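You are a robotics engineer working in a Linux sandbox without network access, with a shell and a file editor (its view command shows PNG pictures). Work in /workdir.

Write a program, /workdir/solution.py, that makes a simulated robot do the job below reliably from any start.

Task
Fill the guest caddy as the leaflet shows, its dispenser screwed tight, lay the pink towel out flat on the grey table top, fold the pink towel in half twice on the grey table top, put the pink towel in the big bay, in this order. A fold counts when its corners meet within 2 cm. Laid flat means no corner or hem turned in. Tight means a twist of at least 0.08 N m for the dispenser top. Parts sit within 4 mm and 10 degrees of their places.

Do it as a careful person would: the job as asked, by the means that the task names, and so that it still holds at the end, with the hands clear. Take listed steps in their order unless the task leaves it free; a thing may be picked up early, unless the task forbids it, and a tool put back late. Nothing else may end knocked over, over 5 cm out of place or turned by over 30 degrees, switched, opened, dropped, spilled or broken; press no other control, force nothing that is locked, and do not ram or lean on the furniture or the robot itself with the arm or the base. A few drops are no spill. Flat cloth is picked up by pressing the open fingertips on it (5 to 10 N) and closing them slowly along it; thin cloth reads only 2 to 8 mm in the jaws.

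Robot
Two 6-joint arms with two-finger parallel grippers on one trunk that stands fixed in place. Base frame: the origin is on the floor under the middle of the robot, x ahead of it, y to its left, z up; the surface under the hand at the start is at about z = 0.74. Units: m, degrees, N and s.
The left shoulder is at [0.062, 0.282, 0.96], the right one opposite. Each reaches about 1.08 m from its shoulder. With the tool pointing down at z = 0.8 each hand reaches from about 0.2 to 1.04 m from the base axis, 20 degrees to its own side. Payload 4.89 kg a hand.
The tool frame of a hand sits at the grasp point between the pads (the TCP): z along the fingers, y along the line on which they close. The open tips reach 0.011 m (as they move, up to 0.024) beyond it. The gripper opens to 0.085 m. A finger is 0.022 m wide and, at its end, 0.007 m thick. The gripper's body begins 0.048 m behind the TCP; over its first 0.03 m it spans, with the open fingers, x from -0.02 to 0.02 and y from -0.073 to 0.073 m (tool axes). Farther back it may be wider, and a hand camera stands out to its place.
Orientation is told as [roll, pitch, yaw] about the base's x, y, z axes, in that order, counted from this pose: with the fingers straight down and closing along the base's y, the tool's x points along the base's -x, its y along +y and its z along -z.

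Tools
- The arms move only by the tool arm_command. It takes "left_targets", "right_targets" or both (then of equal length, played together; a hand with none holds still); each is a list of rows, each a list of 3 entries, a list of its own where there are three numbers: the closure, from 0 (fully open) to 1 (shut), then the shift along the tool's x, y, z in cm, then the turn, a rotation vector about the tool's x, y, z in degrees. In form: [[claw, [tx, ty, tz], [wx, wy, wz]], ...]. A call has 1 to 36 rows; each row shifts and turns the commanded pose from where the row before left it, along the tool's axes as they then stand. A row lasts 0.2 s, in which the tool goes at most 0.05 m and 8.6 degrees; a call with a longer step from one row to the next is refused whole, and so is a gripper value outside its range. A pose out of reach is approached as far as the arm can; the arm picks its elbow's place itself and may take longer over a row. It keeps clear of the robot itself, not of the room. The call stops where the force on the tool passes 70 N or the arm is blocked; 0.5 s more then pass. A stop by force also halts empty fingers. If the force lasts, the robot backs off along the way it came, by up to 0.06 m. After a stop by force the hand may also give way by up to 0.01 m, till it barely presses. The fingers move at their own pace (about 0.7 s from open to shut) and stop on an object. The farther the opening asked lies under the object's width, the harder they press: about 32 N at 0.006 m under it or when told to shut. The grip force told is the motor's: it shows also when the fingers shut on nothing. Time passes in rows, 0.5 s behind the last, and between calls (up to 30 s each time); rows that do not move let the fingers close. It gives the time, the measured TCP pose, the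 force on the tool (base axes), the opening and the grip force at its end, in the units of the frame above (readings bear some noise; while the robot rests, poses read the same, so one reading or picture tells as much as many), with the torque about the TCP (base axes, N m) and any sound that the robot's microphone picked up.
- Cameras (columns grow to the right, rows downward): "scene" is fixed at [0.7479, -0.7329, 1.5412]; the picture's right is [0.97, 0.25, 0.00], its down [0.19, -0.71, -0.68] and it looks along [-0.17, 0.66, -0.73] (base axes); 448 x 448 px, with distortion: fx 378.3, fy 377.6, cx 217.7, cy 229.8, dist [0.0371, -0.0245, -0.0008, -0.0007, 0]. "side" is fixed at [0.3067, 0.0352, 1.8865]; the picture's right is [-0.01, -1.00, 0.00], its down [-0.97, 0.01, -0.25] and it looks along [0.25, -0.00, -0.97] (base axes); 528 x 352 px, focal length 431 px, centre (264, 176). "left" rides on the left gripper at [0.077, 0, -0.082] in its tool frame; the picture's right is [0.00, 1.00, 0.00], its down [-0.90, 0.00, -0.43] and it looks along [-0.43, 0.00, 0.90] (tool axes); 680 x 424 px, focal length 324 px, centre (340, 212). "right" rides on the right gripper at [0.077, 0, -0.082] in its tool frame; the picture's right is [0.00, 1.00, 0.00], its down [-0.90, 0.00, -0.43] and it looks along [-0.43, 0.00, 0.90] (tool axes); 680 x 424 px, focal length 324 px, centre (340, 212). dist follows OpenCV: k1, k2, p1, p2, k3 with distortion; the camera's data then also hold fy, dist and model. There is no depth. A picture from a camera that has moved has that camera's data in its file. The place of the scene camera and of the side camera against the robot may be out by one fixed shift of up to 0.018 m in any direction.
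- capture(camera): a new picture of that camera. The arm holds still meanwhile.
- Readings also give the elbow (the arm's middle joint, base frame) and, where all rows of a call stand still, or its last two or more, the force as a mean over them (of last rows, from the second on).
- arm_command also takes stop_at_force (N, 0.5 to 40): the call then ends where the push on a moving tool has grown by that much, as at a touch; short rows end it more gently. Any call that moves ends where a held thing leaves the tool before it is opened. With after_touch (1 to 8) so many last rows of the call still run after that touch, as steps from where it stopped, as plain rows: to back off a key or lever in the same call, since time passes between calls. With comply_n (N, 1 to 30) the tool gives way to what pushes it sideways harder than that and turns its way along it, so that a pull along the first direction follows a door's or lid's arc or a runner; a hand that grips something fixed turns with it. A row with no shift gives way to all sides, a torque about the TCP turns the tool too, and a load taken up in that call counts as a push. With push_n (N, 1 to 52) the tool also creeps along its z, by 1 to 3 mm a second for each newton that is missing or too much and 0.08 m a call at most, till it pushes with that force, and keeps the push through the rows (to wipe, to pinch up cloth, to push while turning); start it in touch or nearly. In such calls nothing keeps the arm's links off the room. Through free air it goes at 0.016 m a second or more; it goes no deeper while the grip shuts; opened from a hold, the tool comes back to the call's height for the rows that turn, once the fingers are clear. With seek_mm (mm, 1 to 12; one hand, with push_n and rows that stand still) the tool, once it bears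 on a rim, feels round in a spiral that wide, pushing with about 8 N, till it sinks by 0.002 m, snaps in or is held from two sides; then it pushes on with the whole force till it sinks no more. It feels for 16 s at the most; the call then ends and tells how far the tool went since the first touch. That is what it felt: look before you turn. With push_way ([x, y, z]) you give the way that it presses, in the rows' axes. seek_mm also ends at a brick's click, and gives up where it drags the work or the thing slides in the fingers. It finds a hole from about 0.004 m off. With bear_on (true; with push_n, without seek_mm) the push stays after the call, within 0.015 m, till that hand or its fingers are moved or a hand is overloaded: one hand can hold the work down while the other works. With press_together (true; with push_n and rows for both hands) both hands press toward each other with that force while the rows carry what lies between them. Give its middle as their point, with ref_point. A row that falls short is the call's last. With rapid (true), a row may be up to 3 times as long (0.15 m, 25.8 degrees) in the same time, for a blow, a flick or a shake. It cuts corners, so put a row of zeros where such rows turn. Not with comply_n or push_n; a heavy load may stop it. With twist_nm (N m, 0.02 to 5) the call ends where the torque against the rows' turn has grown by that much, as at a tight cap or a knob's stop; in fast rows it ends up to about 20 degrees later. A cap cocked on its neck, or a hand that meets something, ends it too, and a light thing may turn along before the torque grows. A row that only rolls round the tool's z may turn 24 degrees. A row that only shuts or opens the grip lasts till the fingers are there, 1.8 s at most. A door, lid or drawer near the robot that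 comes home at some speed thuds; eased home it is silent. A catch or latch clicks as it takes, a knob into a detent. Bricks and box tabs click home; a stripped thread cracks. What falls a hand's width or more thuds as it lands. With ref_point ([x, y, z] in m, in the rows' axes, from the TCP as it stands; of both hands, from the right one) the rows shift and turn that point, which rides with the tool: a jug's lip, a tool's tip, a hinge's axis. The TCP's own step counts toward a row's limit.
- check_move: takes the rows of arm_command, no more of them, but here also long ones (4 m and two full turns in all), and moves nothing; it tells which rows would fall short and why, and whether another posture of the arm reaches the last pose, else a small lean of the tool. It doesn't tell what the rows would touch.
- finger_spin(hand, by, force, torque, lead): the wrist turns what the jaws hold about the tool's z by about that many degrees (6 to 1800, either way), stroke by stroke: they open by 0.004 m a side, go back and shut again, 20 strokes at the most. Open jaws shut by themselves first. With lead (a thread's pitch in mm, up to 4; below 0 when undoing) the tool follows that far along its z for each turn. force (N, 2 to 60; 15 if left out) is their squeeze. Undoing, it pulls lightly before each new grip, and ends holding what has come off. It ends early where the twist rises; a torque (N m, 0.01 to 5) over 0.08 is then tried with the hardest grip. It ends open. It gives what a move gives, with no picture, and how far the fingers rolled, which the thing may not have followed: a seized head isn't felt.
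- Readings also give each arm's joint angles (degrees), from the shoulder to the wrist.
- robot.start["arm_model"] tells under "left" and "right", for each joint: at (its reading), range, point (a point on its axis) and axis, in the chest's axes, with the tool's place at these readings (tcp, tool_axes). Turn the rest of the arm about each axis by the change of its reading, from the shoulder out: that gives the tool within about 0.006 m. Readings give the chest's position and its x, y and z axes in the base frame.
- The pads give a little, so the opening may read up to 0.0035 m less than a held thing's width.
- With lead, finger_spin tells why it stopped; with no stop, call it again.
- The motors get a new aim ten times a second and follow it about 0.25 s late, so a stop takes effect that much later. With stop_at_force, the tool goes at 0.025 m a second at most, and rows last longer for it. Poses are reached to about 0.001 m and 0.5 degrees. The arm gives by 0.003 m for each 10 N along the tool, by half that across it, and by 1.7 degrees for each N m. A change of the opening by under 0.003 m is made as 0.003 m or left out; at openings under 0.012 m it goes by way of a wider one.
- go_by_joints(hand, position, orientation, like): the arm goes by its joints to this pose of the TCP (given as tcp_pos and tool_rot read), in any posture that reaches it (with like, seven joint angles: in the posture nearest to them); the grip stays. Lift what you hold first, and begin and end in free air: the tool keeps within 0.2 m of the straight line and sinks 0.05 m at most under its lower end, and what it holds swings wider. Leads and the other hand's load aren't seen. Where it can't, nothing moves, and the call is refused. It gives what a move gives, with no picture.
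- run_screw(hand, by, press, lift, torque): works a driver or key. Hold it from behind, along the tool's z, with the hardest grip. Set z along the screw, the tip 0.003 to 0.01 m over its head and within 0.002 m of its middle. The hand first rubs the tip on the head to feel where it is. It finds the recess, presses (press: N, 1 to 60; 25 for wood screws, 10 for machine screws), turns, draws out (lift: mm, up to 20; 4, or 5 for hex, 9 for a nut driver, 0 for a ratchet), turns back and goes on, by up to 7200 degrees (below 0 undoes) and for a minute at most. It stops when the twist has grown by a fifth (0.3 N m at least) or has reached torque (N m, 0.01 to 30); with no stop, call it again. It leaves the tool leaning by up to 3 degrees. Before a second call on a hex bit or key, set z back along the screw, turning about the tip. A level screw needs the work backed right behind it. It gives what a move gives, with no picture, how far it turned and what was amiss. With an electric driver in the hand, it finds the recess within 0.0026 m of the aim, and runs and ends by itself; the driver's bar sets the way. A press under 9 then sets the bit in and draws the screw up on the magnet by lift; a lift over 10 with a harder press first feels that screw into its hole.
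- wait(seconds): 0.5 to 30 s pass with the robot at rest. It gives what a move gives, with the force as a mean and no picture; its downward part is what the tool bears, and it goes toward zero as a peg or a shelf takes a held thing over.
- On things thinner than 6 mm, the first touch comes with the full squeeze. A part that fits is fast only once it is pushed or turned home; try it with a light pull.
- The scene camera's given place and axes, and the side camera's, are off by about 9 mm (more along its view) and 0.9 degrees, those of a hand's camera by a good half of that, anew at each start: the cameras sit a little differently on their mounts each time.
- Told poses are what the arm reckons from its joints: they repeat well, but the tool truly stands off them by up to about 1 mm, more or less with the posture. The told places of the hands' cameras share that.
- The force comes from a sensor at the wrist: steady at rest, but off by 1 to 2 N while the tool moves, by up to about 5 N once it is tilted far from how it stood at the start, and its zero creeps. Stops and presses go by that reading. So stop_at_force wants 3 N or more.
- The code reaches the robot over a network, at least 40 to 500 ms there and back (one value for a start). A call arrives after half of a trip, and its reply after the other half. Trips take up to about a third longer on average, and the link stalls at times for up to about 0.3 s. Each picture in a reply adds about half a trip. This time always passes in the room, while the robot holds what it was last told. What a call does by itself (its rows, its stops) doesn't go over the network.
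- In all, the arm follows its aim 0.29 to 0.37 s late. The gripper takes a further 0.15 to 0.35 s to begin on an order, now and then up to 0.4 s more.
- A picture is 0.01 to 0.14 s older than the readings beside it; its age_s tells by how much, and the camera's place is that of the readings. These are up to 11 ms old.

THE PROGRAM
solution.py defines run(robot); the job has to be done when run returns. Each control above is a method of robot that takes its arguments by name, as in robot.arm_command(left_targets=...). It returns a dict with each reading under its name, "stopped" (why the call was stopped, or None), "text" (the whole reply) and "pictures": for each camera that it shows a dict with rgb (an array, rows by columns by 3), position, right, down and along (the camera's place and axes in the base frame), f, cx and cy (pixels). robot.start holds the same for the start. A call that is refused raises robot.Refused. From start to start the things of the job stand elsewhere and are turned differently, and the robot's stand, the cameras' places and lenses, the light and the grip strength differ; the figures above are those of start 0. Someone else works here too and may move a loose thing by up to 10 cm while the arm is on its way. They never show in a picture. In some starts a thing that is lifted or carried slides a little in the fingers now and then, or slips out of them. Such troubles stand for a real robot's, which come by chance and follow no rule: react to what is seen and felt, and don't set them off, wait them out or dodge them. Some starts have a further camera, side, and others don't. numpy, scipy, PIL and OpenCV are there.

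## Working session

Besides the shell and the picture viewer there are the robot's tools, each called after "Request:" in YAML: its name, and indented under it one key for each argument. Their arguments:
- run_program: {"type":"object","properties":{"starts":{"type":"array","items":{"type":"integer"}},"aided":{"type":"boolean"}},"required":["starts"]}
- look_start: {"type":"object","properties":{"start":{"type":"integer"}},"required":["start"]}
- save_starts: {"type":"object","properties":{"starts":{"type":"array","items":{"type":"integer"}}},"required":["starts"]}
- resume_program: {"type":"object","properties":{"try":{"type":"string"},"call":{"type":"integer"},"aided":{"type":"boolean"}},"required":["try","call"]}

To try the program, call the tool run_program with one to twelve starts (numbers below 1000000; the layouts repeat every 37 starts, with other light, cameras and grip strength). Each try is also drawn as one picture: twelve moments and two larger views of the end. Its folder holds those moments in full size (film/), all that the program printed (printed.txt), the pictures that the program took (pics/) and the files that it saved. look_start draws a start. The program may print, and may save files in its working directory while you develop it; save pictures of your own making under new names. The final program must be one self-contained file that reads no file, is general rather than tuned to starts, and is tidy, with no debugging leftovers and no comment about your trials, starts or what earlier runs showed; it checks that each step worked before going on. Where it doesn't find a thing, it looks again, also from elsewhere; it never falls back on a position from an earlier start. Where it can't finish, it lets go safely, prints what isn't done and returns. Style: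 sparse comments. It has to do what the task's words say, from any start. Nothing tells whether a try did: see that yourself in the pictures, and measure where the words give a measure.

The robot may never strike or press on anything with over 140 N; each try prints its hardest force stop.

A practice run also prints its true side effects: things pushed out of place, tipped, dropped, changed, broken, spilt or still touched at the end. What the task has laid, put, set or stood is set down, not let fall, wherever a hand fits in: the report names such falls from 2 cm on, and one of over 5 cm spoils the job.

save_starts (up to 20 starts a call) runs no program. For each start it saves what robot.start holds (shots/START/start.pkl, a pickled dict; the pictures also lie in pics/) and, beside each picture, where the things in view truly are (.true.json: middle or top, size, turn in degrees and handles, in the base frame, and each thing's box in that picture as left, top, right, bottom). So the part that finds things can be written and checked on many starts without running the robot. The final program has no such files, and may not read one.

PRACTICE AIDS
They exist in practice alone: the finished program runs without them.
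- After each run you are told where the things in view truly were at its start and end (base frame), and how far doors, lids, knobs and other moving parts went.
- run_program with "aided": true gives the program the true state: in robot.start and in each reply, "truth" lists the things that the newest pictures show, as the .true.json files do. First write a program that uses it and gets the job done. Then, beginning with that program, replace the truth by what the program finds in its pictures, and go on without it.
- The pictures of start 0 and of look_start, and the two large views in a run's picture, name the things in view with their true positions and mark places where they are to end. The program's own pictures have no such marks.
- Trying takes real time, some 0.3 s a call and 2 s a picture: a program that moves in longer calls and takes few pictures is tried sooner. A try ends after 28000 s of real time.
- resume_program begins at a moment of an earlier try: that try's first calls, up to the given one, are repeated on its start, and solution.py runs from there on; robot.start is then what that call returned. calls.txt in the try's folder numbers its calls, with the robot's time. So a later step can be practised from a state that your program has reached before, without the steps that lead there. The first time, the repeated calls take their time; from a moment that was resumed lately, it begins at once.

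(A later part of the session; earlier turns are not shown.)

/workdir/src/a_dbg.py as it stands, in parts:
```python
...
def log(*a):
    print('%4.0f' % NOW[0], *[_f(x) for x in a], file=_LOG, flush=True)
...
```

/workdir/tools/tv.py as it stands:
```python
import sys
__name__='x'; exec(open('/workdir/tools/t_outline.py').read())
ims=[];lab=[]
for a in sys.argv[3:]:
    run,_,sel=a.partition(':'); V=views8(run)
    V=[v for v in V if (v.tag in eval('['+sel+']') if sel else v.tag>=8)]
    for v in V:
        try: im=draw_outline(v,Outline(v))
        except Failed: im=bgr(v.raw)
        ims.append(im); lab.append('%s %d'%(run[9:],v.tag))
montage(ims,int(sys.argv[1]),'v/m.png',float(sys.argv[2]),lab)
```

```bash
cd /workdir; for s in 17 54 91 128; do echo == $s; grep -v "carry\|pic \|survey\|nudge\|  T \|zone" runs/020_start$s/log.txt | cut -c1-230 | sed 's/lying open//; s/ \+/ /g' | tail -n +2; done
```

```text
== 17
 38 O [0.543,-0.205] -28.4 [0.189,0.269] area 0.304 whole [0.621,-0.224]:2.6 [0.645,-0.105]:1.3 [0.469,-0.139]:1.4 [0.403,-0.262]:0.7
 55 pinch 42 0 3 l off [-0.2 -0.7 -5.6] yaw -54 F [-0.2,0.1,7.2] gap 5.3 
 57 FAILED the towel was lost or caught (stopped in row 5 (left hand): the held thing left the tool; the commanded pose is now the measured one)
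 64 O [0.545,-0.203] -29.7 [0.191,0.273] area 0.313 whole [0.647,-0.101]:1.4 [0.47,-0.136]:0.9 [0.404,-0.256]:0.8
 78 pinch 42 0 3 l off [ 0.7 -1.3 -2.3] yaw 38 F [1.6,-1.3,7.4] gap 8.4 
 89 O [0.481,0.067] 3.4 [0.094,0.155] area 0.069 cut 
 89 trailing [0.467,-0.01,0.743] 7.083 0.295
 105 O [0.513,0.066] 9.3 [0.11,0.158] area 0.085 cut 
 105 trailing [0.495,-0.015,0.743] 5.443 0.294
 122 O [0.501,0.085] 10.2 [0.173,0.121] area 0.121 cut [0.439,0.013]:2.7 [0.565,0.058]:2.1
 122 trailing [0.439,0.013,0.743] 2.705 0.292
 122 FAILED the arms would meet
 136 O [0.507,-0.05] -38.9 [0.159,0.157] area 0.184 whole [0.507,-0.155]:1.5 [0.612,-0.037]:2.7 [0.486,0.048]:1.0
 152 pinch 42 0 3 l off [ 1. -0.8 1.5] yaw 10 F [0.7,-1.5,6.9] gap 6.1 
 163 O [0.484,0.051] 9.7 [0.192,0.18] area 0.214 cut [0.391,0.053]:2.7 [0.459,-0.035]:1.4
 163 trailing [0.487,-0.036,0.743] 6.487 0.304
 180 O [0.512,0.05] 9.5 [0.202,0.197] area 0.273 cut [0.492,-0.055]:0.7
 180 trailing [0.492,-0.055,0.743] 0.710 0.313
 196 pinch 42 0 3 r off [ 1.2 0.5 -4.9] yaw -9 F [-0.2,0.2,7.2] gap 6.3 
 199 diagonal 0.384 -1.000
 199 Tp [[0.485,-0.088,0.77],[0.544,0.021,0.905],[0.537,-0.17,0.872],[0.508,-0.357,1.007]] 0.300 1.034 sides [0.183,0.194,0.232,0.359]
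 206 edge length 0.389
 206 Tp [[0.713,-0.091,0.757],[0.75,0.034,0.903],[0.762,-0.176,0.898],[0.711,-0.36,1.007]] 0.270 1.032 sides [0.196,0.21,0.22,0.367]
 222 O [0.428,-0.141] -38.6 [0.272,0.404] area 0.586 whole [0.645,-0.086]:0.6 [0.49,0.068]:1.5 [0.376,0.017]:2.7
 240 pinch 42 0 3 l off [-0.4 -0.5 -5.9] yaw -92 F [-1.1,-1.0,7.4] gap 5.7 
 250 O [0.542,-0.007] 9.8 [0.207,0.313] area 0.360 cut [0.45,0.084]:1.7 [0.568,-0.121]:2.3 [0.653,-0.028]:0.8
 250 trailing [0.568,-0.121,0.743] 2.292 0.359
 267 O [0.523,-0.005] 10.2 [0.203,0.3] area 0.376 cut [0.475,-0.168]:0.5
 267 trailing [0.475,-0.168,0.743] 0.532 0.384
 278 pinch 42 0 3 r off [ 0.5 -0.2 -4.5] yaw -7 F [-0.1,-0.1,7.4] gap 0.0 
 284 O [0.523,-0.02] 10.0 [0.204,0.275] area 0.334 cut [0.473,-0.17]:0.7
 295 pinch 49 3 3 r off [ 0.4 0.5 -2.8] yaw -7 F [0.1,-0.8,7.6] gap 0.0 
 301 O [0.522,-0.021] 9.6 [0.204,0.272] area 0.326 cut [0.469,-0.169]:0.7 [0.624,-0.012]:2.8
 314 pinch 56 6 3 r off [ 0.4 -0.2 -1.6] yaw -7 F [0.3,-0.5,7.7] gap 0.0 
 320 O [0.52,-0.019] 10.0 [0.203,0.275] area 0.334 cut [0.468,-0.171]:1.1
 334 pinch 63 9 3 r off [0.6 0.7 0.1] yaw -7 F [0.4,0.1,8.0] gap 0.0 
 339 O [0.519,-0.022] 9.2 [0.202,0.272] area 0.327 cut [0.465,-0.171]:1.1
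 339 FAILED the cloth could not be pinched
 353 O [0.51,-0.03] 34.1 [0.235,0.182] area 0.272 whole [0.464,-0.172]:1.0 [0.619,-0.015]:2.7 [0.576,0.08]:2.4 [0.417,-0.019]:1.8
 353 END the towel could not be laid flat
== 54
 35 O [0.542,-0.204] -28.8 [0.188,0.268] area 0.301 whole [0.621,-0.225]:2.2 [0.645,-0.105]:1.4 [0.47,-0.136]:1.2 [0.403,-0.258]:0.8
 52 pinch 48 0 3 l off [ 0.5 -1.3 -3.5] yaw -54 F [-1.1,-0.8,7.6] gap 4.8 
 62 O [0.489,-0.002] 0.5 [0.226,0.318] area 0.443 cut [0.572,-0.164]:2.2 [0.605,-0.153]:2.2
 62 trailing [0.572,-0.164,0.743] 2.226 0.386
 78 O [0.536,-0.007] -11.0 [0.196,0.358] area 0.480 cut [0.416,-0.122]:1.4 [0.552,-0.194]:0.9
 78 trailing [0.552,-0.194,0.743] 0.905 0.406
 88 pinch 42 6 0 r off [ 1.2 -0.6 -4.7] yaw 18 F [-0.6,0.5,8.0] gap 0.0 
 93 O [0.56,-0.043] -0.2 [0.155,0.281] area 0.293 cut [0.552,-0.183]:0.6
 109 pinch 49 9 0 r off [ 0.2 0.6 -2.4] yaw 18 F [-0.5,2.0,7.4] gap 5.5 
 112 diagonal 0.472 1.000
 112 Tp [[0.512,-0.397,1.01],[0.478,-0.262,0.83],[0.512,0.077,1.024],[0.542,-0.081,0.841]] 0.300 1.033 sides [0.228,0.392,0.244,0.36]
 128 O [0.513,-0.225] 0.6 [0.175,0.439] area 0.384 cut [0.563,-0.308]:1.4 [0.601,-0.124]:0.6
 144 pinch 42 6 0 l off [-0.1 -0.1 -4.4] yaw -80 F [-1.4,-0.8,7.1] gap 6.5 
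 147 edge length 0.348
 147 Tp [[0.311,-0.337,1.003],[0.319,-0.36,0.792],[0.271,0.045,0.783],[0.311,0.018,1.001]] 0.220 1.028 sides [0.212,0.408,0.223,0.355]
 161 O [0.509,-0.165] 0.2 [0.283,0.419] area 1.023 whole FLAT [0.378,-0.37]:1.0 [0.649,-0.369]:1.7 [0.65,0.038]:1.1 [0.377,0.045]:0.8
 161 tug 0.010
 172 pinch 48 9 0 l off [23.7 -0.4 -3.1] yaw 89 F [-2.8,-0.5,7.3] gap 4.1 
 172 pinch 48 8 0 r off [24.3 0.1 -3.5] yaw -90 F [-2.1,0.4,7.4] gap 5.5 
 172 Tp [[0.651,-0.366,0.743],[0.417,-0.371,0.743],[0.418,0.041,0.741],[0.646,0.038,0.745]] 0.920 0.760 sides [0.234,0.412,0.228,0.404]
 175 Tmid [[0.651,-0.367,0.743],[0.485,-0.37,0.795],[0.484,0.039,0.797],[0.646,0.038,0.745]] 0.640 0.825 sides [0.174,0.409,0.17,0.405]
 175 off None [0.64,0.02,0.743]
 175 Tmid [[0.651,-0.367,0.743],[0.485,-0.37,0.795],[0.484,0.039,0.797],[0.646,0.038,0.745]] 0.640 0.825 sides [0.174,0.409,0.17,0.405]
 175 off None [0.639,-0.351,0.743]
 178 Tend [[0.651,-0.367,0.743],[0.554,-0.37,0.754],[0.555,0.036,0.754],[0.641,0.041,0.745]] 0.540 0.769 sides [0.098,0.406,0.087,0.408]
 178 tips [0.574,0.021,0.755]
 178 Tend [[0.651,-0.367,0.743],[0.554,-0.37,0.754],[0.555,0.036,0.754],[0.641,0.041,0.745]] 0.540 0.769 sides [0.098,0.406,0.087,0.408]
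 178 tips [0.574,-0.351,0.756]
 187 O [0.572,-0.165] 0.6 [0.154,0.434] area 0.551 whole [0.504,-0.384]:1.4 [0.649,-0.366]:0.9 [0.647,0.036]:1.1 [0.509,0.053]:1.4
 196 pinch 52 10 0 r off [ 1.5 25. -1.7] yaw 0 F [0.0,-3.0,10.6] gap 8.4 
 196 Tp [[0.646,-0.342,0.751],[0.563,-0.329,0.752],[0.635,0.029,0.749],[0.646,0.036,0.746]] 0.490 0.781 sides [0.084,0.365,0.013,0.378]
 201 Tmid [[0.638,-0.213,0.849],[0.555,-0.193,0.854],[0.635,0.028,0.749],[0.646,0.035,0.747]] 0.330 0.880 sides [0.086,0.257,0.013,0.268]
 201 off None [0.582,0.024,0.746]
 204 Tend [[0.647,-0.053,0.786],[0.558,-0.053,0.774],[0.634,0.026,0.749],[0.645,0.033,0.747]] 0.260 0.806 sides [0.09,0.112,0.013,0.094]
 204 tips [0.581,-0.033,0.763]
 212 O [0.576,-0.078] -3.0 [0.162,0.212] area 0.270 cut [0.654,-0.174]:1.2 [0.639,0.023]:2.6 [0.507,0.027]:1.6
 222 pinch 55 1 6 l off [ 1.2 27.7 -3.1] yaw -3 F [-0.6,-3.8,9.2] gap 10.1 
 222 Tp [[0.658,-0.005,0.777],[0.561,0.021,0.785],[0.634,0.023,0.749],[0.645,0.03,0.747]] 0.240 0.802 sides [0.101,0.081,0.013,0.048]
 229 Tp [[0.407,0.229,0.802],[0.411,0.198,0.786],[0.416,0.23,0.786],[0.434,0.232,0.764]] 0.110 0.990 sides [0.035,0.032,0.028,0.047]
 242 O [0.514,0.171] -3.2 [0.159,0.155] area 0.174 cut [0.598,0.242]:1.0
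== 91
 36 O [0.543,-0.205] -28.2 [0.19,0.269] area 0.307 whole [0.624,-0.223]:2.1 [0.644,-0.104]:1.1 [0.468,-0.138]:1.2 [0.403,-0.262]:0.8
 49 pinch 42 5 3 l off [ 0.4 0.3 -4.6] yaw -54 F [0.7,0.0,7.4] gap 0.0 
 55 O [0.628,-0.132] -3.3 [0.034,0.07] area 0.018 cut [0.645,-0.102]:2.5
 70 pinch 49 8 3 l off [-0.3 -0.6 -3.2] yaw -54 F [1.2,-0.9,7.2] gap 5.0 
 80 O [0.517,-0.009] -2.1 [0.166,0.32] area 0.337 cut [0.545,-0.172]:0.4 [0.595,-0.133]:2.3
 80 trailing [0.545,-0.172,0.743] 0.436 0.389
 90 pinch 50 3 1 r off [ 0.4 0.1 -2.7] yaw -7 F [0.2,0.2,8.2] gap 0.0 
 96 O [0.536,-0.036] 5.2 [0.113,0.267] area 0.220 cut [0.546,-0.17]:0.5 [0.598,-0.128]:2.2
 111 pinch 57 6 1 r off [ 0.8 0.6 -1.1] yaw -7 F [-0.2,0.8,7.7] gap 5.3 
 114 diagonal 0.443 -1.000
 114 Tp [[0.494,-0.387,1.001],[0.503,-0.252,0.815],[0.53,0.073,1.011],[0.534,-0.112,0.902]] 0.220 1.033 sides [0.23,0.38,0.215,0.295]
 130 O [0.5,-0.2] -0.6 [0.186,0.461] area 0.388 cut [0.595,-0.277]:0.8
 130 right flap
 132 O [0.414,-0.159] 28.6 [0.203,0.404] area 0.410 cut [0.597,-0.282]:0.7
 148 pinch 50 3 1 l off [ 1. -1.1 -1.5] yaw 4 F [1.2,-0.7,7.6] gap 5.9 
 154 O [0.511,-0.196] -0.4 [0.17,0.436] area 0.307 cut [0.598,-0.274]:0.7
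 166 pinch 50 3 1 r off [-0.7 0.6 -3.6] yaw 82 F [-1.1,0.9,8.0] gap 4.3 
 169 edge length 0.345
 169 Tp [[0.262,-0.36,0.793],[0.307,-0.337,1.006],[0.305,0.013,1.013],[0.286,-0.103,0.864]] 0.240 1.029 sides [0.219,0.35,0.19,0.268]
 184 O [0.502,-0.157] -0.2 [0.28,0.417] area 0.910 whole [0.364,-0.357]:1.2 [0.634,-0.358]:1.5 [0.636,0.046]:1.4 [0.376,-0.032]:1.4
 200 pinch 50 3 1 l off [-0.3 -1.9 -3.5] yaw -49 F [-1.2,-3.6,7.2] gap 6.3 
 200 pinch 50 3 1 r off [ 0.6 1.5 -3.3] yaw 45 F [-1.4,4.0,7.5] gap 6.3 
 204 edge length 0.360
 204 Tp [[0.265,-0.377,0.791],[0.306,-0.345,1.007],[0.304,0.02,1.011],[0.258,0.034,0.79]] 0.230 1.029 sides [0.222,0.365,0.226,0.411]
 219 O [0.502,-0.164] -0.0 [0.283,0.422] area 1.045 whole FLAT [0.367,-0.371]:0.8 [0.64,-0.367]:1.5 [0.637,0.041]:1.2 [0.368,0.046]:1.0
 219 tug 0.010
 230 pinch 40 8 0 l off [20.2 -0.9 -4.3] yaw 89 F [-2.1,-0.7,6.4] gap 5.6 
 230 pinch 40 8 0 r off [19.8 0.4 -4. ] yaw -89 F [-1.7,1.0,6.8] gap 4.0 
 230 Tp [[0.413,-0.369,0.741],[0.634,-0.367,0.743],[0.635,0.041,0.743],[0.399,0.036,0.743]] 0.900 0.756 sides [0.221,0.408,0.236,0.405]
 233 Tmid [[0.487,-0.368,0.813],[0.63,-0.368,0.744],[0.634,0.042,0.743],[0.473,0.036,0.806]] 0.630 0.826 sides [0.159,0.41,0.173,0.404]
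 233 off 0.011 [0.638,0.023,0.743]
 233 Tmid [[0.486,-0.368,0.813],[0.63,-0.368,0.744],[0.634,0.042,0.743],[0.473,0.035,0.806]] 0.630 0.826 sides [0.16,0.41,0.173,0.403]
 233 off None [0.63,-0.349,0.743]
 236 Tend [[0.57,-0.367,0.752],[0.627,-0.366,0.745],[0.633,0.043,0.743],[0.56,0.034,0.755]] 0.510 0.767 sides [0.057,0.409,0.075,0.401]
 236 tips [0.579,0.023,0.755]
 236 Tend [[0.57,-0.367,0.752],[0.627,-0.366,0.745],[0.633,0.043,0.743],[0.56,0.034,0.755]] 0.510 0.767 sides [0.057,0.409,0.075,0.401]
 236 tips [0.573,-0.35,0.755]
 245 O [0.568,-0.162] -0.8 [0.146,0.431] area 0.526 whole [0.495,-0.372]:1.5 [0.629,-0.375]:1.3 [0.634,0.046]:0.9 [0.5,0.052]:1.9
 255 pinch 60 10 0 r off [ 2.4 29.1 -1.2] yaw -0 F [0.6,-3.1,10.1] gap 8.9 
 255 Tp [[0.605,-0.34,0.748],[0.616,-0.341,0.745],[0.635,0.037,0.743],[0.633,0.034,0.749]] 0.460 0.775 sides [0.011,0.378,0.007,0.375]
 259 Tmid [[0.614,-0.204,0.858],[0.619,-0.201,0.838],[0.636,0.032,0.743],[0.634,0.03,0.749]] 0.300 0.889 sides [0.021,0.252,0.007,0.259]
 259 off 0.009 [0.579,0.043,0.746]
 263 Tend [[0.614,-0.053,0.77],[0.618,-0.057,0.765],[0.637,0.033,0.743],[0.634,0.031,0.749]] 0.240 0.793 sides [0.008,0.095,0.007,0.089]
 263 tips [0.579,-0.021,0.764]
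 272 O [0.564,-0.047] 0.5 [0.15,0.23] area 0.292 whole [0.49,-0.151]:1.1 [0.638,-0.162]:0.8 [0.624,0.065]:1.9 [0.488,0.07]:1.7
 281 pinch 55 -12 6 l off [ 0.8 26.8 -5.5] yaw 1 F [0.4,-2.8,10.6] gap 12.9 
 281 Tp [[0.619,0.071,0.743],[0.627,0.053,0.751],[0.633,0.038,0.743],[0.631,0.036,0.749]] 0.240 0.783 sides [0.021,0.018,0.007,0.037]
 288 Tp [[0.401,0.213,0.786],[0.397,0.223,0.812],[0.438,0.236,0.795],[0.408,0.239,0.803]] 0.070 1.006 sides [0.028,0.046,0.031,0.032]
 301 O [0.517,0.163] 1.7 [0.181,0.159] area 0.221 cut [0.593,0.111]:2.0 [0.605,0.237]:2.6
== 128
 36 O [0.542,-0.204] -28.3 [0.189,0.268] area 0.304 whole [0.622,-0.223]:2.1 [0.644,-0.104]:1.2 [0.468,-0.136]:1.1 [0.402,-0.261]:0.7
 55 pinch 48 5 3 l off [-0.1 -0.6 -3.7] yaw -54 F [0.5,0.1,7.2] gap 3.9 
 56 FAILED the towel was lost or caught (stopped in row 3 (left hand): the held thing left the tool; the commanded pose is now the measured one)
 64 O [0.545,-0.204] -31.1 [0.191,0.268] area 0.313 whole [0.623,-0.222]:2.2 [0.639,-0.102]:1.0 [0.473,-0.133]:1.0 [0.404,-0.25]:0.8
 86 pinch 48 5 3 l off [ 1. -1.3 2.5] yaw 38 F [1.0,-0.9,7.4] gap 6.4 
 97 O [0.488,0.066] 8.9 [0.163,0.124] area 0.119 cut [0.494,0.003]:0.6
 97 trailing [0.494,0.003,0.743] 0.645 0.287
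 97 FAILED the arms would meet
 111 O [0.508,-0.05] -15.4 [0.181,0.17] area 0.197 whole [0.423,-0.081]:1.9 [0.474,-0.128]:2.3 [0.601,-0.056]:2.5 [0.444,0.045]:1.0
 123 pinch 48 5 3 l off [ 1. -0.6 3.3] yaw 26 F [1.3,-2.0,7.3] gap 4.4 
 134 O [0.487,0.043] 8.8 [0.193,0.184] area 0.234 cut [0.443,-0.059]:0.8
 134 trailing [0.443,-0.059,0.743] 0.790 0.323
 146 pinch 50 0 3 r off [ 0.7 1.1 -4.1] yaw -8 F [0.6,0.9,7.9] gap 4.4 
 149 diagonal 0.348 1.000
 149 Tp [[0.471,-0.094,0.76],[0.529,0.001,0.889],[0.559,-0.164,0.883],[0.506,-0.335,1.019]] 0.330 1.039 sides [0.17,0.168,0.225,0.356]
 155 edge length 0.350
 155 Tp [[0.295,-0.115,0.793],[0.343,0.047,0.893],[0.308,-0.16,0.865],[0.302,-0.335,1.02]] 0.230 1.040 sides [0.196,0.212,0.234,0.316]
 170 O [0.565,-0.135] -44.3 [0.41,0.281] area 0.637 whole [0.627,-0.363]:1.6 [0.457,0.052]:2.0 [0.345,-0.12]:0.9
 187 pinch 48 5 3 r off [ 0.6 0.4 -3.8] yaw 22 F [-0.4,-0.2,7.4] gap 6.9 
 198 O [0.499,-0.298] -3.7 [0.22,0.318] area 0.478 cut [0.508,-0.138]:0.5
 198 trailing [0.508,-0.138,0.743] 0.540 0.394
 214 pinch 50 0 3 l off [ 0.3 -1.7 -4.1] yaw -14 F [0.1,-1.5,7.5] gap 7.6 
 217 diagonal 0.464 1.000
 217 Tp [[0.467,-0.081,0.837],[0.507,0.073,1.021],[0.553,-0.261,0.843],[0.508,-0.399,1.01]] 0.340 1.032 sides [0.243,0.381,0.221,0.364]
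 234 O [0.511,-0.225] -0.4 [0.191,0.437] area 0.406 cut [0.608,-0.29]:0.7 [0.537,-0.118]:0.7
 234 right flap
 236 O [0.492,-0.141] -0.4 [0.234,0.341] area 0.383 cut [0.612,-0.296]:2.2 [0.538,-0.118]:0.7
 252 pinch 50 0 3 l off [ 0.9 -1.5 -3.4] yaw 23 F [0.4,-2.7,7.7] gap 7.6 
 260 O [0.514,-0.228] -0.7 [0.188,0.435] area 0.387 cut [0.609,-0.29]:0.8 [0.53,-0.102]:0.7
 272 pinch 50 0 3 r off [-0.7 0.7 -4.2] yaw 83 F [-2.4,1.1,8.3] gap 4.4 
 276 edge length 0.351
 276 Tp [[0.299,0.056,0.797],[0.306,0.013,1.017],[0.302,-0.338,1.019],[0.258,-0.351,0.777]] 0.180 1.032 sides [0.224,0.351,0.246,0.41]
 290 O [0.496,-0.16] 0.8 [0.283,0.421] area 1.036 whole FLAT [0.365,-0.37]:1.0 [0.64,-0.364]:1.3 [0.635,0.042]:0.9 [0.362,0.048]:0.8
 290 tug 0.010
 301 pinch 48 9 0 l off [24.4 -0.8 -3.6] yaw 88 F [-2.8,0.0,7.4] gap 6.0 
 301 pinch 48 8 0 r off [23.9 0.8 -3.8] yaw -89 F [-2.4,0.1,7.0] gap 6.0 
 301 Tp [[0.403,0.044,0.741],[0.636,0.041,0.743],[0.638,-0.362,0.743],[0.404,-0.366,0.743]] 0.890 0.760 sides [0.233,0.403,0.234,0.41]
 304 Tmid [[0.468,0.045,0.801],[0.636,0.041,0.743],[0.638,-0.362,0.743],[0.474,-0.366,0.797]] 0.610 0.826 sides [0.178,0.403,0.173,0.411]
 304 off None [0.625,0.025,0.743]
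 304 Tmid [[0.468,0.045,0.801],[0.636,0.041,0.743],[0.638,-0.362,0.743],[0.474,-0.366,0.797]] 0.610 0.826 sides [0.178,0.403,0.173,0.411]
 304 off None [0.63,-0.346,0.743]
 307 Tend [[0.54,0.042,0.754],[0.635,0.041,0.743],[0.638,-0.362,0.743],[0.545,-0.365,0.754]] 0.530 0.769 sides [0.096,0.403,0.094,0.407]
 307 tips [0.558,0.026,0.755]
 307 Tend [[0.54,0.042,0.754],[0.635,0.041,0.743],[0.638,-0.362,0.743],[0.545,-0.366,0.754]] 0.530 0.769 sides [0.096,0.403,0.094,0.408]
 307 tips [0.564,-0.348,0.756]
 316 O [0.561,-0.162] 0.6 [0.154,0.441] area 0.564 whole [0.492,-0.382]:1.4 [0.64,-0.364]:1.3 [0.635,0.042]:1.0 [0.492,0.06]:1.5
 326 pinch 60 10 0 r off [ 0.8 29.3 -0.5] yaw 1 F [-0.1,-3.5,9.6] gap 9.2 
 326 Tp [[0.553,0.041,0.768],[0.635,0.04,0.743],[0.607,-0.328,0.769],[0.551,-0.315,0.752]] 0.470 0.772 sides [0.086,0.37,0.06,0.356]
 330 Tmid [[0.553,0.04,0.768],[0.635,0.04,0.743],[0.628,-0.19,0.87],[0.549,-0.192,0.854]] 0.340 0.874 sides [0.086,0.263,0.081,0.247]
 330 off None [0.571,0.029,0.746]
 334 Tend [[0.547,0.04,0.761],[0.633,0.039,0.743],[0.619,0.003,0.764],[0.554,-0.052,0.778]] 0.280 0.814 sides [0.088,0.044,0.086,0.094]
 334 tips [0.572,-0.035,0.762]
 342 O [0.562,-0.071] -0.5 [0.157,0.224] area 0.291 cut [0.488,-0.169]:2.0 [0.64,-0.178]:0.9 [0.628,0.035]:1.0
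 353 pinch 55 -13 6 l off [ 0.7 26.7 -0.2] yaw -1 F [-0.8,-3.7,10.1] gap 13.1 
 353 Tp [[0.542,0.035,0.758],[0.628,0.035,0.743],[0.612,0.004,0.759],[0.554,-0.031,0.784]] 0.250 0.808 sides [0.087,0.038,0.072,0.072]
 360 Tp [[0.396,0.163,0.787],[0.432,0.22,0.754],[0.404,0.212,0.828],[0.387,0.132,0.782]] 0.120 1.001 sides [0.075,0.08,0.094,0.033]
 374 O [0.51,0.172] 3.0 [0.155,0.153] area 0.191 cut [0.581,0.098]:1.1 [0.579,0.249]:2.0
```

```bash
cd /workdir; cat > tools/tl.sh <<'E'
#!/bin/sh
r=$1; shift
for s in "$@"; do echo == $s; grep -v "carry\|pic \|survey\|nudge\|  T \|zone\|Tmid\|Tend\| tips \| tug " runs/${r}_start$s/log.txt | sed 's/ sides .*//; s/ \+/ /g; s/off \[.*\] yaw/yaw/; s/ F \[[^]]*\]//; s/\(area [0-9.]* [a-z]* *F*L*A*T*\).*/\1/; s/; the commanded.*//; s/0\.\([0-9]\)/.\1/g' | cut -c1-150 | tail -n +2; done
E
chmod +x tools/tl.sh; tools/tl.sh 020 165 202 16 53 90 33 70 107
```

```text
== 165
 40 O [.543,-.205] -28.9 [.189,.269] area .303 whole 
 54 pinch 42 0 3 l yaw -53 gap 2.8 
 64 O [.507,-.014] -5.8 [.18,.323] area .329 cut 
 64 trailing [.404,-.12,.743] .855 .367
 80 pinch 42 6 0 r yaw -62 gap 6.7 
 83 diagonal .378 -1.000
 83 Tp [[.503,-.386,.814],[.547,-.343,.991],[.506,.03,1.025],[.532,.001,.76]] .150 1.025
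 90 edge length .380
 90 Tp [[.712,-.389,.812],[.755,-.362,.996],[.712,.031,1.022],[.733,.007,.758]] .160 1.024
 108 O [.502,-.183] -7.9 [.285,.419] area .963 whole 
 126 pinch 42 0 3 l yaw -50 gap 5.9 
 137 O [.532,-.037] 8.8 [.208,.337] area .401 cut 
 137 trailing [.542,-.209,.743] 1.364 .416
 156 O [.526,-.031] 9.0 [.224,.321] area .399 cut 
 156 trailing [.569,-.19,.743] .813 .405
 173 pinch 42 6 0 r yaw -4 gap 8.7 
 176 diagonal .475 -1.000
 176 Tp [[.535,-.253,.85],[.506,-.401,1.01],[.449,-.069,.837],[.507,.079,1.025]] .380 1.037
 194 O [.504,-.215] -.6 [.189,.462] area .413 cut 
 194 right flap
 196 O [.485,-.139] -.3 [.23,.342] area .374 cut 
 213 pinch 42 6 0 l yaw -5 gap 5.9 
 222 O [.512,-.218] -.4 [.18,.461] area .373 cut 
 239 pinch 42 6 0 r yaw 84 gap .0 
 247 O [.575,-.274] -.4 [.074,.169] area .058 cut 
 264 pinch 49 9 0 r yaw 84 gap 5.9 
 267 edge length .365
 267 Tp [[.305,-.345,1.011],[.259,-.394,.801],[.297,.013,.76],[.302,.024,1.013]] .140 1.032
 283 O [.504,-.18] 2.5 [.281,.422] area 1.033 whole FLAT
 295 pinch 40 8 0 l yaw 94 gap 5.9 
 295 pinch 40 9 0 r yaw -86 gap 3.9 
 295 Tp [[.649,-.371,.743],[.407,-.386,.743],[.391,.016,.742],[.626,.034,.743]] .910 .758
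 299 off None [.62,.017,.743]
 299 off None [.639,-.356,.743]
 313 O [.58,-.176] 8.1 [.145,.436] area .523 whole 
 323 pinch 52 10 0 r yaw 9 gap 8.4 
 323 Tp [[.669,-.333,.749],[.572,-.337,.763],[.562,.023,.776],[.618,.034,.743]] .460 .787
 328 off .018 [.563,.034,.746]
 342 O [.556,-.024] 6.9 [.145,.249] area .239 cut 
 352 pinch 55 0 6 l yaw 7 gap 11.5 
 352 Tp [[.619,.004,.751],[.491,.072,.751],[.551,.039,.754],[.615,.051,.743]] .210 .804
 360 Tp [[.386,.232,.83],[.386,.18,.787],[.378,.183,.842],[.396,.24,.815]] .100 1.023
 376 O [.52,.177] -.6 [.172,.166] area .234 cut 
== 202
 42 O [.541,-.204] -28.5 [.189,.269] area .302 whole 
 57 pinch 48 0 3 l yaw -54 gap 4.0 
 68 O [.496,-.019] 2.5 [.177,.313] area .337 cut 
 68 trailing [.546,-.175,.743] .482 .391
 80 pinch 42 3 1 r yaw -1 gap .0 
 86 O [.527,-.042] 7.7 [.105,.254] area .187 cut 
 103 pinch 49 6 1 r yaw -1 gap 5.2 
 106 diagonal .487 -1.000
 106 Tp [[.512,-.415,.997],[.495,-.239,.83],[.513,.084,1.022],[.53,-.093,.874]] .200 1.038
 125 O [.497,-.214] .0 [.165,.465] area .360 cut 
 143 pinch 42 3 1 l yaw -88 gap 6.0 
 146 edge length .342
 146 Tp [[.319,-.344,1.0],[.309,-.358,.763],[.234,.044,.789],[.308,.016,1.004]] .150 1.025
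 163 O [.496,-.164] -1.6 [.287,.42] area 1.030 whole FLAT
 176 pinch 48 9 0 l yaw 86 gap 4.4 
 176 pinch 48 8 0 r yaw -91 gap 4.4 
 176 Tp [[.632,-.374,.747],[.399,-.369,.743],[.408,.043,.742],[.644,.029,.743]] .890 .761
 179 off None [.635,.014,.743]
 179 off None [.622,-.358,.743]
 193 O [.559,-.168] -1.0 [.151,.432] area .542 whole 
 206 pinch 52 10 0 r yaw -1 gap 8.8 
 206 Tp [[.631,-.332,.749],[.602,-.337,.761],[.63,.028,.751],[.639,.032,.743]] .470 .774
 211 off None [.572,.023,.746]
 224 O [.566,-.073] -2.3 [.155,.215] area .271 whole 
 235 pinch 55 -4 6 l yaw -2 gap 13.6 
 235 Tp [[.639,-.046,.765],[.613,-.053,.774],[.634,.022,.751],[.642,.026,.743]] .230 .805
 243 Tp [[.406,.268,.838],[.403,.224,.785],[.418,.244,.795],[.428,.238,.771]] .080 .994
 258 O [.517,.178] -4.0 [.178,.168] area .227 cut 
== 16
 39 O [.484,-.139] -27.1 [.187,.255] area .310 whole 
 52 pinch 42 5 3 l yaw -65 gap .0 
 59 O [.579,-.092] -.0 [.068,.099] area .044 cut 
 72 pinch 49 8 3 l yaw -65 gap .0 
 78 O [.588,-.085] .1 [.068,.107] area .044 cut 
 96 pinch 56 11 3 l yaw -65 gap 5.7 
 107 O [.443,-.007] 3.2 [.184,.31] area .382 cut 
 107 trailing [.533,-.157,.743] 2.740 .379
 124 O [.473,.004] -1.9 [.126,.325] area .306 cut 
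 124 trailing [.522,-.128,.743] .893 .360
 135 pinch 50 0 3 r yaw 58 gap 8.0 
 138 diagonal .357 1.000
 138 Tp [[.41,-.384,.873],[.414,-.328,1.0],[.468,.02,1.005],[.512,.002,.787]] .220 1.034
 144 edge length .369
 144 Tp [[.234,-.393,.864],[.247,-.33,.95],[.266,.025,1.003],[.325,-.009,.79]] .210 1.031
 161 O [.486,-.169] 1.4 [.226,.427] area .728 whole 
 173 pinch 50 0 3 l yaw 46 gap 5.7 
 173 pinch 50 0 3 r yaw -36 gap .0 
 179 O [.495,-.228] 8.0 [.217,.284] area .480 cut 
 189 pinch 57 3 3 r yaw -36 gap 3.4 
 192 edge length .350
 192 Tp [[.646,-.334,1.002],[.665,-.357,.77],[.683,.054,.794],[.663,.011,1.016]] .170 1.038
 208 O [.472,-.165] -1.1 [.283,.418] area 1.027 whole FLAT
 219 pinch 40 8 0 l yaw 90 gap 4.6 
 219 pinch 40 8 0 r yaw -91 gap 4.2 
 219 Tp [[.376,-.366,.741],[.605,-.365,.743],[.605,.04,.752],[.368,.038,.743]] .920 .756
 223 off .006 [.568,.023,.743]
 223 off .008 [.566,-.351,.743]
 236 O [.505,-.161] 4.4 [.144,.431] area .522 whole 
 246 pinch 60 10 0 r yaw 5 gap 8.7 
 246 Tp [[.584,-.315,.755],[.588,-.319,.743],[.554,.047,.749],[.554,.041,.753]] .480 .777
 251 off .017 [.503,.047,.746]
 264 O [.497,-.061] 5.1 [.15,.197] area .248 cut 
 274 pinch 55 -5 6 l yaw 5 gap 13.7 
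 274 Tp [[.559,.009,.775],[.565,-.033,.767],[.553,.044,.747],[.552,.039,.752]] .200 .793
 282 Tp [[.367,.212,.758],[.362,.222,.777],[.383,.202,.758],[.373,.223,.785]] .080 .976
 295 O [.451,.165] 7.4 [.147,.156] area .183 cut 
== 53
 42 O [.484,-.139] -27.3 [.188,.256] area .311 whole 
 61 pinch 48 5 3 l yaw -65 gap 2.0 
 68 O [.576,-.088] -.3 [.067,.107] area .046 cut 
 81 pinch 55 8 3 l yaw -66 gap 4.3 
 93 O [.461,.003] -1.1 [.2,.306] area .378 cut 
 93 trailing [.479,-.151,.743] .831 .374
 104 pinch 50 6 0 r yaw 33 gap 3.9 
 107 diagonal .445 1.000
 107 Tp [[.47,-.386,.992],[.46,-.233,.834],[.471,.066,1.015],[.503,-.05,.835]] .240 1.037
 126 O [.458,-.191] -.3 [.188,.479] area .447 cut 
 138 pinch 50 6 0 l yaw -81 gap 4.3 
 142 edge length .352
 142 Tp [[.27,-.335,.997],[.255,-.354,.785],[.213,.055,.795],[.268,.018,1.006]] .210 1.029
 158 O [.465,-.157] -1.3 [.281,.424] area 1.028 whole 
 170 pinch 50 6 0 l yaw -53 gap 4.7 
 170 pinch 50 6 0 r yaw 50 gap 3.9 
 174 edge length .338
 174 Tp [[.269,-.33,1.011],[.261,-.357,.803],[.211,.046,.796],[.27,.016,1.007]] .220 1.035
 190 O [.472,-.158] -1.0 [.283,.421] area 1.033 whole 
 202 pinch 50 6 0 l yaw 43 gap 4.7 
 202 pinch 50 6 0 r yaw -43 gap 4.7 
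 206 edge length .351
 206 Tp [[.693,-.374,.792],[.664,-.344,1.004],[.66,.014,1.011],[.666,.036,.783]] .180 1.027
 222 O [.469,-.163] 1.8 [.283,.429] area 1.048 whole FLAT
 235 pinch 48 8 0 l yaw 92 gap 5.9 
 235 pinch 48 8 0 r yaw -88 gap 5.9 
 235 Tp [[.608,-.361,.744],[.374,-.368,.743],[.367,.038,.742],[.589,.054,.746]] .910 .759
 239 off None [.547,.031,.743]
 239 off None [.562,-.345,.743]
 252 O [.496,-.16] .9 [.157,.438] area .585 whole 
 265 pinch 60 10 0 r yaw 1 gap 9.7 
 265 Tp [[.547,-.353,.743],[.533,-.34,.754],[.536,.042,.749],[.562,.044,.746]] .500 .780
 270 off None [.5,.036,.746]
 283 O [.492,-.056] -1.4 [.163,.219] area .297 whole 
 294 pinch 55 -2 6 l yaw -1 gap 17.2 
 294 Tp [[.572,.035,.752],[.545,.054,.752],[.537,.044,.748],[.563,.046,.747]] .260 .781
 303 Tp [[.325,.248,.818],[.324,.208,.794],[.331,.217,.793],[.357,.235,.78]] .090 .989
 317 O [.469,.168] -.8 [.174,.158] area .215 cut 
== 90
 36 O [.483,-.14] -26.8 [.188,.255] area .310 whole 
 52 pinch 42 0 3 l yaw -66 gap 5.1 
 54 FAILED the towel was lost or caught (stopped in row 3 (left hand): the held thing left the tool
 60 O [.496,-.136] -32.7 [.188,.264] area .321 whole 
 78 pinch 42 0 3 l yaw 30 gap 8.5 
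 88 O [.476,.07] 8.5 [.156,.137] area .121 cut 
 88 trailing [.465,-.004,.743] 1.211 .290
 104 O [.49,.059] 9.3 [.189,.152] area .163 cut 
 104 trailing [.466,-.024,.743] .528 .298
 104 FAILED the arms would meet
 118 O [.482,-.053] -3.8 [.181,.178] area .242 whole 
 134 pinch 42 0 3 l yaw -38 gap 6.8 
 145 O [.464,.002] 9.0 [.172,.266] area .316 cut 
 145 trailing [.48,-.132,.743] .539 .359
 154 pinch 42 3 1 r yaw 19 gap .0 
 159 O [.476,.016] -.8 [.122,.261] area .223 cut 
 169 pinch 49 6 1 r yaw 19 gap 4.1 
 172 diagonal .422 1.000
 172 Tp [[.458,-.377,.998],[.45,-.222,.849],[.455,.08,.986],[.484,-.073,.797]] .190 1.031
 189 O [.454,-.165] -.4 [.201,.484] area .440 cut 
 189 right flap
 191 O [.437,-.117] -.8 [.238,.377] area .519 cut 
 200 pinch 42 3 1 l yaw 2 gap .0 
 206 O [.384,-.103] -35.6 [.276,.251] area .446 cut 
 215 pinch 49 6 1 l yaw 2 gap .0 
 221 O [.388,-.101] -32.7 [.276,.26] area .459 cut 
 230 pinch 56 9 1 l yaw 2 gap .0 
 236 O [.389,-.1] -31.3 [.276,.262] area .458 cut 
 246 pinch 63 12 1 l yaw 2 gap .0 
 252 O [.388,-.102] -3.6 [.278,.262] area .462 cut 
 252 FAILED the cloth could not be pinched
 264 O [.424,-.12] 4.5 [.264,.409] area .598 whole 
 264 END the towel could not be laid flat
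== 33
 35 O [.625,-.177] -28.0 [.208,.282] area .350 whole 
 48 pinch 48 0 3 l yaw -56 gap 3.6 
 58 O [.558,.027] 9.2 [.23,.298] area .415 cut 
 58 trailing [.675,-.108,.743] 1.092 .390
 67 pinch 42 0 3 r yaw 20 gap 4.1 
 70 diagonal .478 -1.000
 70 Tp [[.577,-.349,1.019],[.577,-.185,.819],[.58,.131,1.025],[.558,-.095,.954]] .240 1.033
 88 O [.563,-.158] -.4 [.164,.488] area .285 cut 
 88 right flap
 90 O [.494,-.114] 27.1 [.173,.372] area .296 cut 
 98 pinch 42 0 3 l yaw -1 gap 4.3 
 106 O [.57,-.17] -.1 [.154,.446] area .242 cut 
 117 pinch 42 0 3 r yaw 88 gap 4.3 
 120 edge length .350
 120 Tp [[.38,-.322,.786],[.385,-.286,1.025],[.392,.062,1.012],[.327,.063,.806]] .190 1.026
 136 O [.572,-.11] -2.4 [.287,.422] area .943 whole 
 147 pinch 48 0 3 r yaw 52 gap 4.8 
 159 O [.614,-.261] -9.9 [.194,.314] area .426 cut 
 159 trailing [.581,-.094,.743] .727 .392
 168 pinch 42 0 3 l yaw 23 gap 4.8 
 171 diagonal .484 -1.000
 171 Tp [[.528,-.198,.847],[.579,-.354,1.029],[.628,-.028,.848],[.582,.132,1.019]] .380 1.034
 187 O [.573,-.19] -.5 [.186,.428] area .418 cut 
 197 pinch 42 0 3 l yaw -70 gap 4.3 
 200 edge length .365
 200 Tp [[.319,-.317,.792],[.386,-.294,1.028],[.385,.072,1.017],[.34,.09,.785]] .230 1.034
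 216 O [.568,-.118] 2.3 [.283,.426] area 1.045 whole FLAT
 228 pinch 48 8 0 l yaw 91 gap 4.1 
 228 pinch 48 9 0 r yaw -87 gap 3.6 
 228 Tp [[.492,-.316,.741],[.717,-.314,.751],[.698,.092,.745],[.464,.085,.743]] .890 .760
 232 off None [.665,.073,.743]
 232 off None [.681,-.304,.743]
 243 O [.614,-.111] 2.3 [.163,.433] area .587 whole 
 253 pinch 52 10 0 r yaw 4 gap 9.1 
 253 Tp [[.644,-.274,.745],[.686,-.295,.748],[.672,.092,.745],[.656,.081,.75]] .520 .777
 257 off None [.608,.083,.746]
 268 O [.608,-.014] 1.1 [.167,.223] area .305 cut 
 278 pinch 55 -3 6 l yaw 1 gap 9.1 
 278 Tp [[.624,.1,.748],[.676,.083,.749],[.678,.084,.743],[.662,.074,.749]] .250 .791
 285 Tp [[.499,.255,.791],[.5,.306,.828],[.51,.316,.797],[.497,.297,.812]] .080 1.005
 298 O [.622,.226] -2.4 [.188,.165] area .246 cut 
== 70
 36 O [.624,-.177] -27.7 [.209,.282] area .350 whole 
 54 pinch 42 5 3 l yaw -57 gap .0 
 60 O [1.231,-.233] 43.5 [.074,.207] area .069 cut 
 78 pinch 49 8 3 l yaw -57 gap 5.6 
 79 FAILED the towel was lost or caught (stopped in row 3 (left hand): the held thing left the tool
 86 O [.628,-.174] -28.5 [.209,.289] area .384 whole 
 103 pinch 42 5 3 l yaw -60 gap 5.6 
 104 FAILED the towel was lost or caught (stopped in row 3 (left hand): the held thing left the tool
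 111 O [.631,-.173] -29.5 [.208,.295] area .387 whole 
 132 pinch 42 5 3 r yaw 15 gap 5.6 
 134 FAILED the towel was lost or caught (stopped in row 3 (right hand): the held thing left the tool
 139 O [.631,-.173] -28.1 [.211,.293] area .398 whole 
 155 pinch 42 5 3 l yaw 55 gap 8.4 
 165 O [.56,.118] 9.5 [.179,.113] area .129 cut 
 165 trailing [.543,.056,.743] .961 .288
 165 FAILED the arms would meet
 179 O [.575,-.014] -26.6 [.169,.172] area .211 whole 
 191 pinch 42 5 3 l yaw 35 gap .0 
 197 O [.579,-.033] -28.7 [.175,.187] area .235 cut 
 212 pinch 49 8 3 l yaw 35 gap 5.6 
 222 O [.561,.084] 9.1 [.179,.184] area .193 cut 
 222 trailing [.572,-.01,.743] .776 .317
 222 FAILED the arms would meet
 236 O [.575,-.018] -38.6 [.216,.187] area .252 whole 
 236 END the towel could not be laid flat
== 107
 37 O [.624,-.177] -28.0 [.208,.281] area .346 whole 
 50 pinch 48 5 3 l yaw -57 gap .0 
 57 O [1.135,-.177] 13.1 [.08,.097] area .038 whole 
 74 pinch 55 8 3 l yaw -56 gap 4.7 
 78 FAILED the towel was lost or caught (stopped in row 14 (left hand): the held thing left the tool
 86 O [.601,-.233] -12.2 [.201,.176] area .204 whole 
 103 pinch 48 5 3 r yaw 11 gap 8.2 
 115 O [.545,-.285] -9.8 [.172,.248] area .284 cut 
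 115 trailing [.512,-.152,.743] .852 .356
 125 pinch 50 3 1 l yaw 20 gap 6.2 
 128 diagonal .408 -1.000
 128 Tp [[.606,-.001,.815],[.582,.102,1.007],[.606,-.222,.873],[.609,-.345,.964]] .240 1.035
 145 O [.578,-.137] -.4 [.19,.439] area .421 cut 
 145 right flap
 148 O [.54,-.086] -9.7 [.244,.329] area .481 cut 
 159 pinch 50 3 1 l yaw 34 gap 4.3 
 166 O [.588,-.129] -1.1 [.168,.402] area .353 cut 
 177 pinch 50 3 1 r yaw 88 gap 2.7 
 180 edge length .340
 180 Tp [[.464,.035,.806],[.381,.072,1.004],[.38,-.29,.998],[.413,-.283,.759]] .140 1.036
 196 O [.582,-.102] -1.7 [.279,.387] area .864 whole 
 209 pinch 48 5 3 l yaw -37 gap 9.0 
 220 O [.597,.054] 9.3 [.228,.261] area .361 cut 
 220 trailing [.603,-.08,.743] .685 .360
 230 pinch 50 3 1 r yaw -13 gap 5.9 
 233 diagonal .422 -1.000
 233 Tp [[.531,-.005,.844],[.545,.106,1.046],[.627,-.184,.844],[.579,-.326,1.008]] .370 1.057
 250 O [.575,-.139] -.5 [.183,.461] area .392 cut 
 250 right flap
 252 O [.557,-.086] -.7 [.222,.357] area .440 cut 
 263 pinch 50 3 1 l yaw 35 gap 8.6 
 270 O [.586,-.132] -.7 [.167,.42] area .324 cut 
 281 pinch 50 3 1 r yaw 83 gap 5.1 
 284 edge length .331
 284 Tp [[.46,.007,.877],[.375,.067,1.059],[.388,-.276,1.001],[.386,-.254,.76]] .180 1.064
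 300 O [.589,-.076] -1.5 [.277,.42] area .842 whole 
 300 END the towel could not be laid flat
```

```bash
cd /workdir; grep -h -B3 "FAILED the towel was lost" runs/020_start*/log.txt | cut -c1-150 | grep -v "pic\|FAILED\|^--\|  [TO] "; sed -n 1,200p runs/020_start70/calls.txt | cut -c1-220 | sed -n 30,42p; ls runs/020_start70 runs/020_start70/film | head -40
```

```text
  74 pinch 55 8 3 l off [ 0.9 -0.4 -1.4] yaw -56 F [-0.1,0.8,7.3] gap 4.7 
  78 carry l off [ 19.5  18.1 -52.3] yaw -7 F [-1.4,-1.4,-0.7] gap 0.0 stopped in row 14 (left hand): the held thing left the tool; the commanded pose
  55 pinch 48 5 3 l off [-0.1 -0.6 -3.7] yaw -54 F [0.5,0.1,7.2] gap 3.9 
  56 carry l off [ 121.2  176.5 -422.2] yaw -54 F [0.4,0.2,-0.5] gap 0.0 stopped in row 3 (left hand): the held thing left the tool; the commanded pos
  55 pinch 42 0 3 l off [-0.2 -0.7 -5.6] yaw -54 F [-0.2,0.1,7.2] gap 5.3 
  57 carry l off [ 114.9  162.3 -363.4] yaw -48 F [0.2,0.3,0.0] gap 0.0 stopped in row 5 (left hand): the held thing left the tool; the commanded pose
  78 pinch 49 8 3 l off [ 0.3 -0.7 -3.1] yaw -57 F [-0.1,0.5,7.2] gap 5.6 
  79 carry l off [ 148.2  150.7 -421.9] yaw -57 F [-0.9,0.1,0.3] gap 0.0 stopped in row 3 (left hand): the held thing left the tool; the commanded pos
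 103 pinch 42 5 3 l off [ 0.3 -0.6 -4.6] yaw -60 F [-0.4,-0.4,7.3] gap 5.6 
 104 carry l off [ 161.7  159.7 -421.8] yaw -60 F [-0.3,0.2,0.1] gap 0.0 stopped in row 3 (left hand): the held thing left the tool; the commanded pos
 132 pinch 42 5 3 r off [ 0.3  0.4 -5. ] yaw 15 F [-1.3,0.6,6.9] gap 5.6 
 134 carry r off [  69.9 -356.8 -426.1] yaw 15 F [0.2,0.5,-0.6] gap 0.0 stopped in row 3 (right hand): the held thing left the tool; the commanded pos
  52 pinch 42 0 3 l off [ 0.2 -0.4 -5.5] yaw -66 F [-0.2,-0.2,7.4] gap 5.1 
  54 carry l off [ 128.1  229.8 -422.3] yaw -66 F [0.4,0.6,-0.7] gap 0.0 stopped in row 3 (left hand): the held thing left the tool; the commanded pos
30 64.2 s arm_command
31 65.5 s arm_command
32 67.4 s arm_command
33 77.5 s arm_command
34 78.7 s arm_command
35 83.0 s arm_command
36 85.8 s arm_command
37 85.9 s capture
38 91.1 s arm_command
39 92.4 s arm_command
40 94.4 s arm_command
41 102.9 s arm_command
42 104.1 s arm_command
runs/020_start70:
calls.txt
film
film.png
log.txt
pics
printed.txt
solution.py
start.pkl
views.pkl

runs/020_start70/film:
00_0s.png
01_11s.png
02_28s.png
03_41s.png
04_60s.png
05_83s.png
06_103s.png
07_132s.png
08_155s.png
09_175s.png
10_212s.png
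11_236s.png
```

```bash
cd /workdir; grep -n "pic\|pinch" runs/020_start17/log.txt | tail -12 | cut -c1-60;  grep -n "pic\|pinch" runs/020_start90/log.txt | tail -12 | cut -c1-60
```

```text
77: 250 pic 17 r
83: 267 pic 18 r
87: 278 pinch 42 0 3 r off [ 0.5 -0.2 -4.5] yaw -7 F [-0.1,-
88: 284 pic 19 r
91: 295 pinch 49 3 3 r off [ 0.4  0.5 -2.8] yaw -7 F [0.1,-0
92: 301 pic 20 r
95: 314 pinch 56 6 3 r off [ 0.4 -0.2 -1.6] yaw -7 F [0.3,-0
96: 320 pic 21 r
99: 334 pinch 63 9 3 r off [0.6 0.7 0.1] yaw -7 F [0.4,0.1,8
100: 339 pic 22 r
103: 339 FAILED the cloth could not be pinched
105: 353 pic 23 r
60: 189 pic 15 l
64: 191 pic 16 l
67: 200 pinch 42 3 1 l off [  1.4 -21.4   4.3] yaw 2 F [1.2,
68: 206 pic 17 l
71: 215 pinch 49 6 1 l off [  1.6 -24.4  -3.7] yaw 2 F [0.6,
72: 221 pic 18 l
75: 230 pinch 56 9 1 l off [  1.3 -27.3  -2.1] yaw 2 F [0.5,
76: 236 pic 19 l
79: 246 pinch 63 12 1 l off [  1.2 -31.2  -0.8] yaw 2 F [0.9
80: 252 pic 20 l
83: 252 FAILED the cloth could not be pinched
85: 264 pic 21 r
```

```bash
cd /workdir; python tools/tv.py 3 0.75 020_start17:18,19,22 020_start90:15,17,20 020_start70:8,9,10
```

```text
(no output)
```

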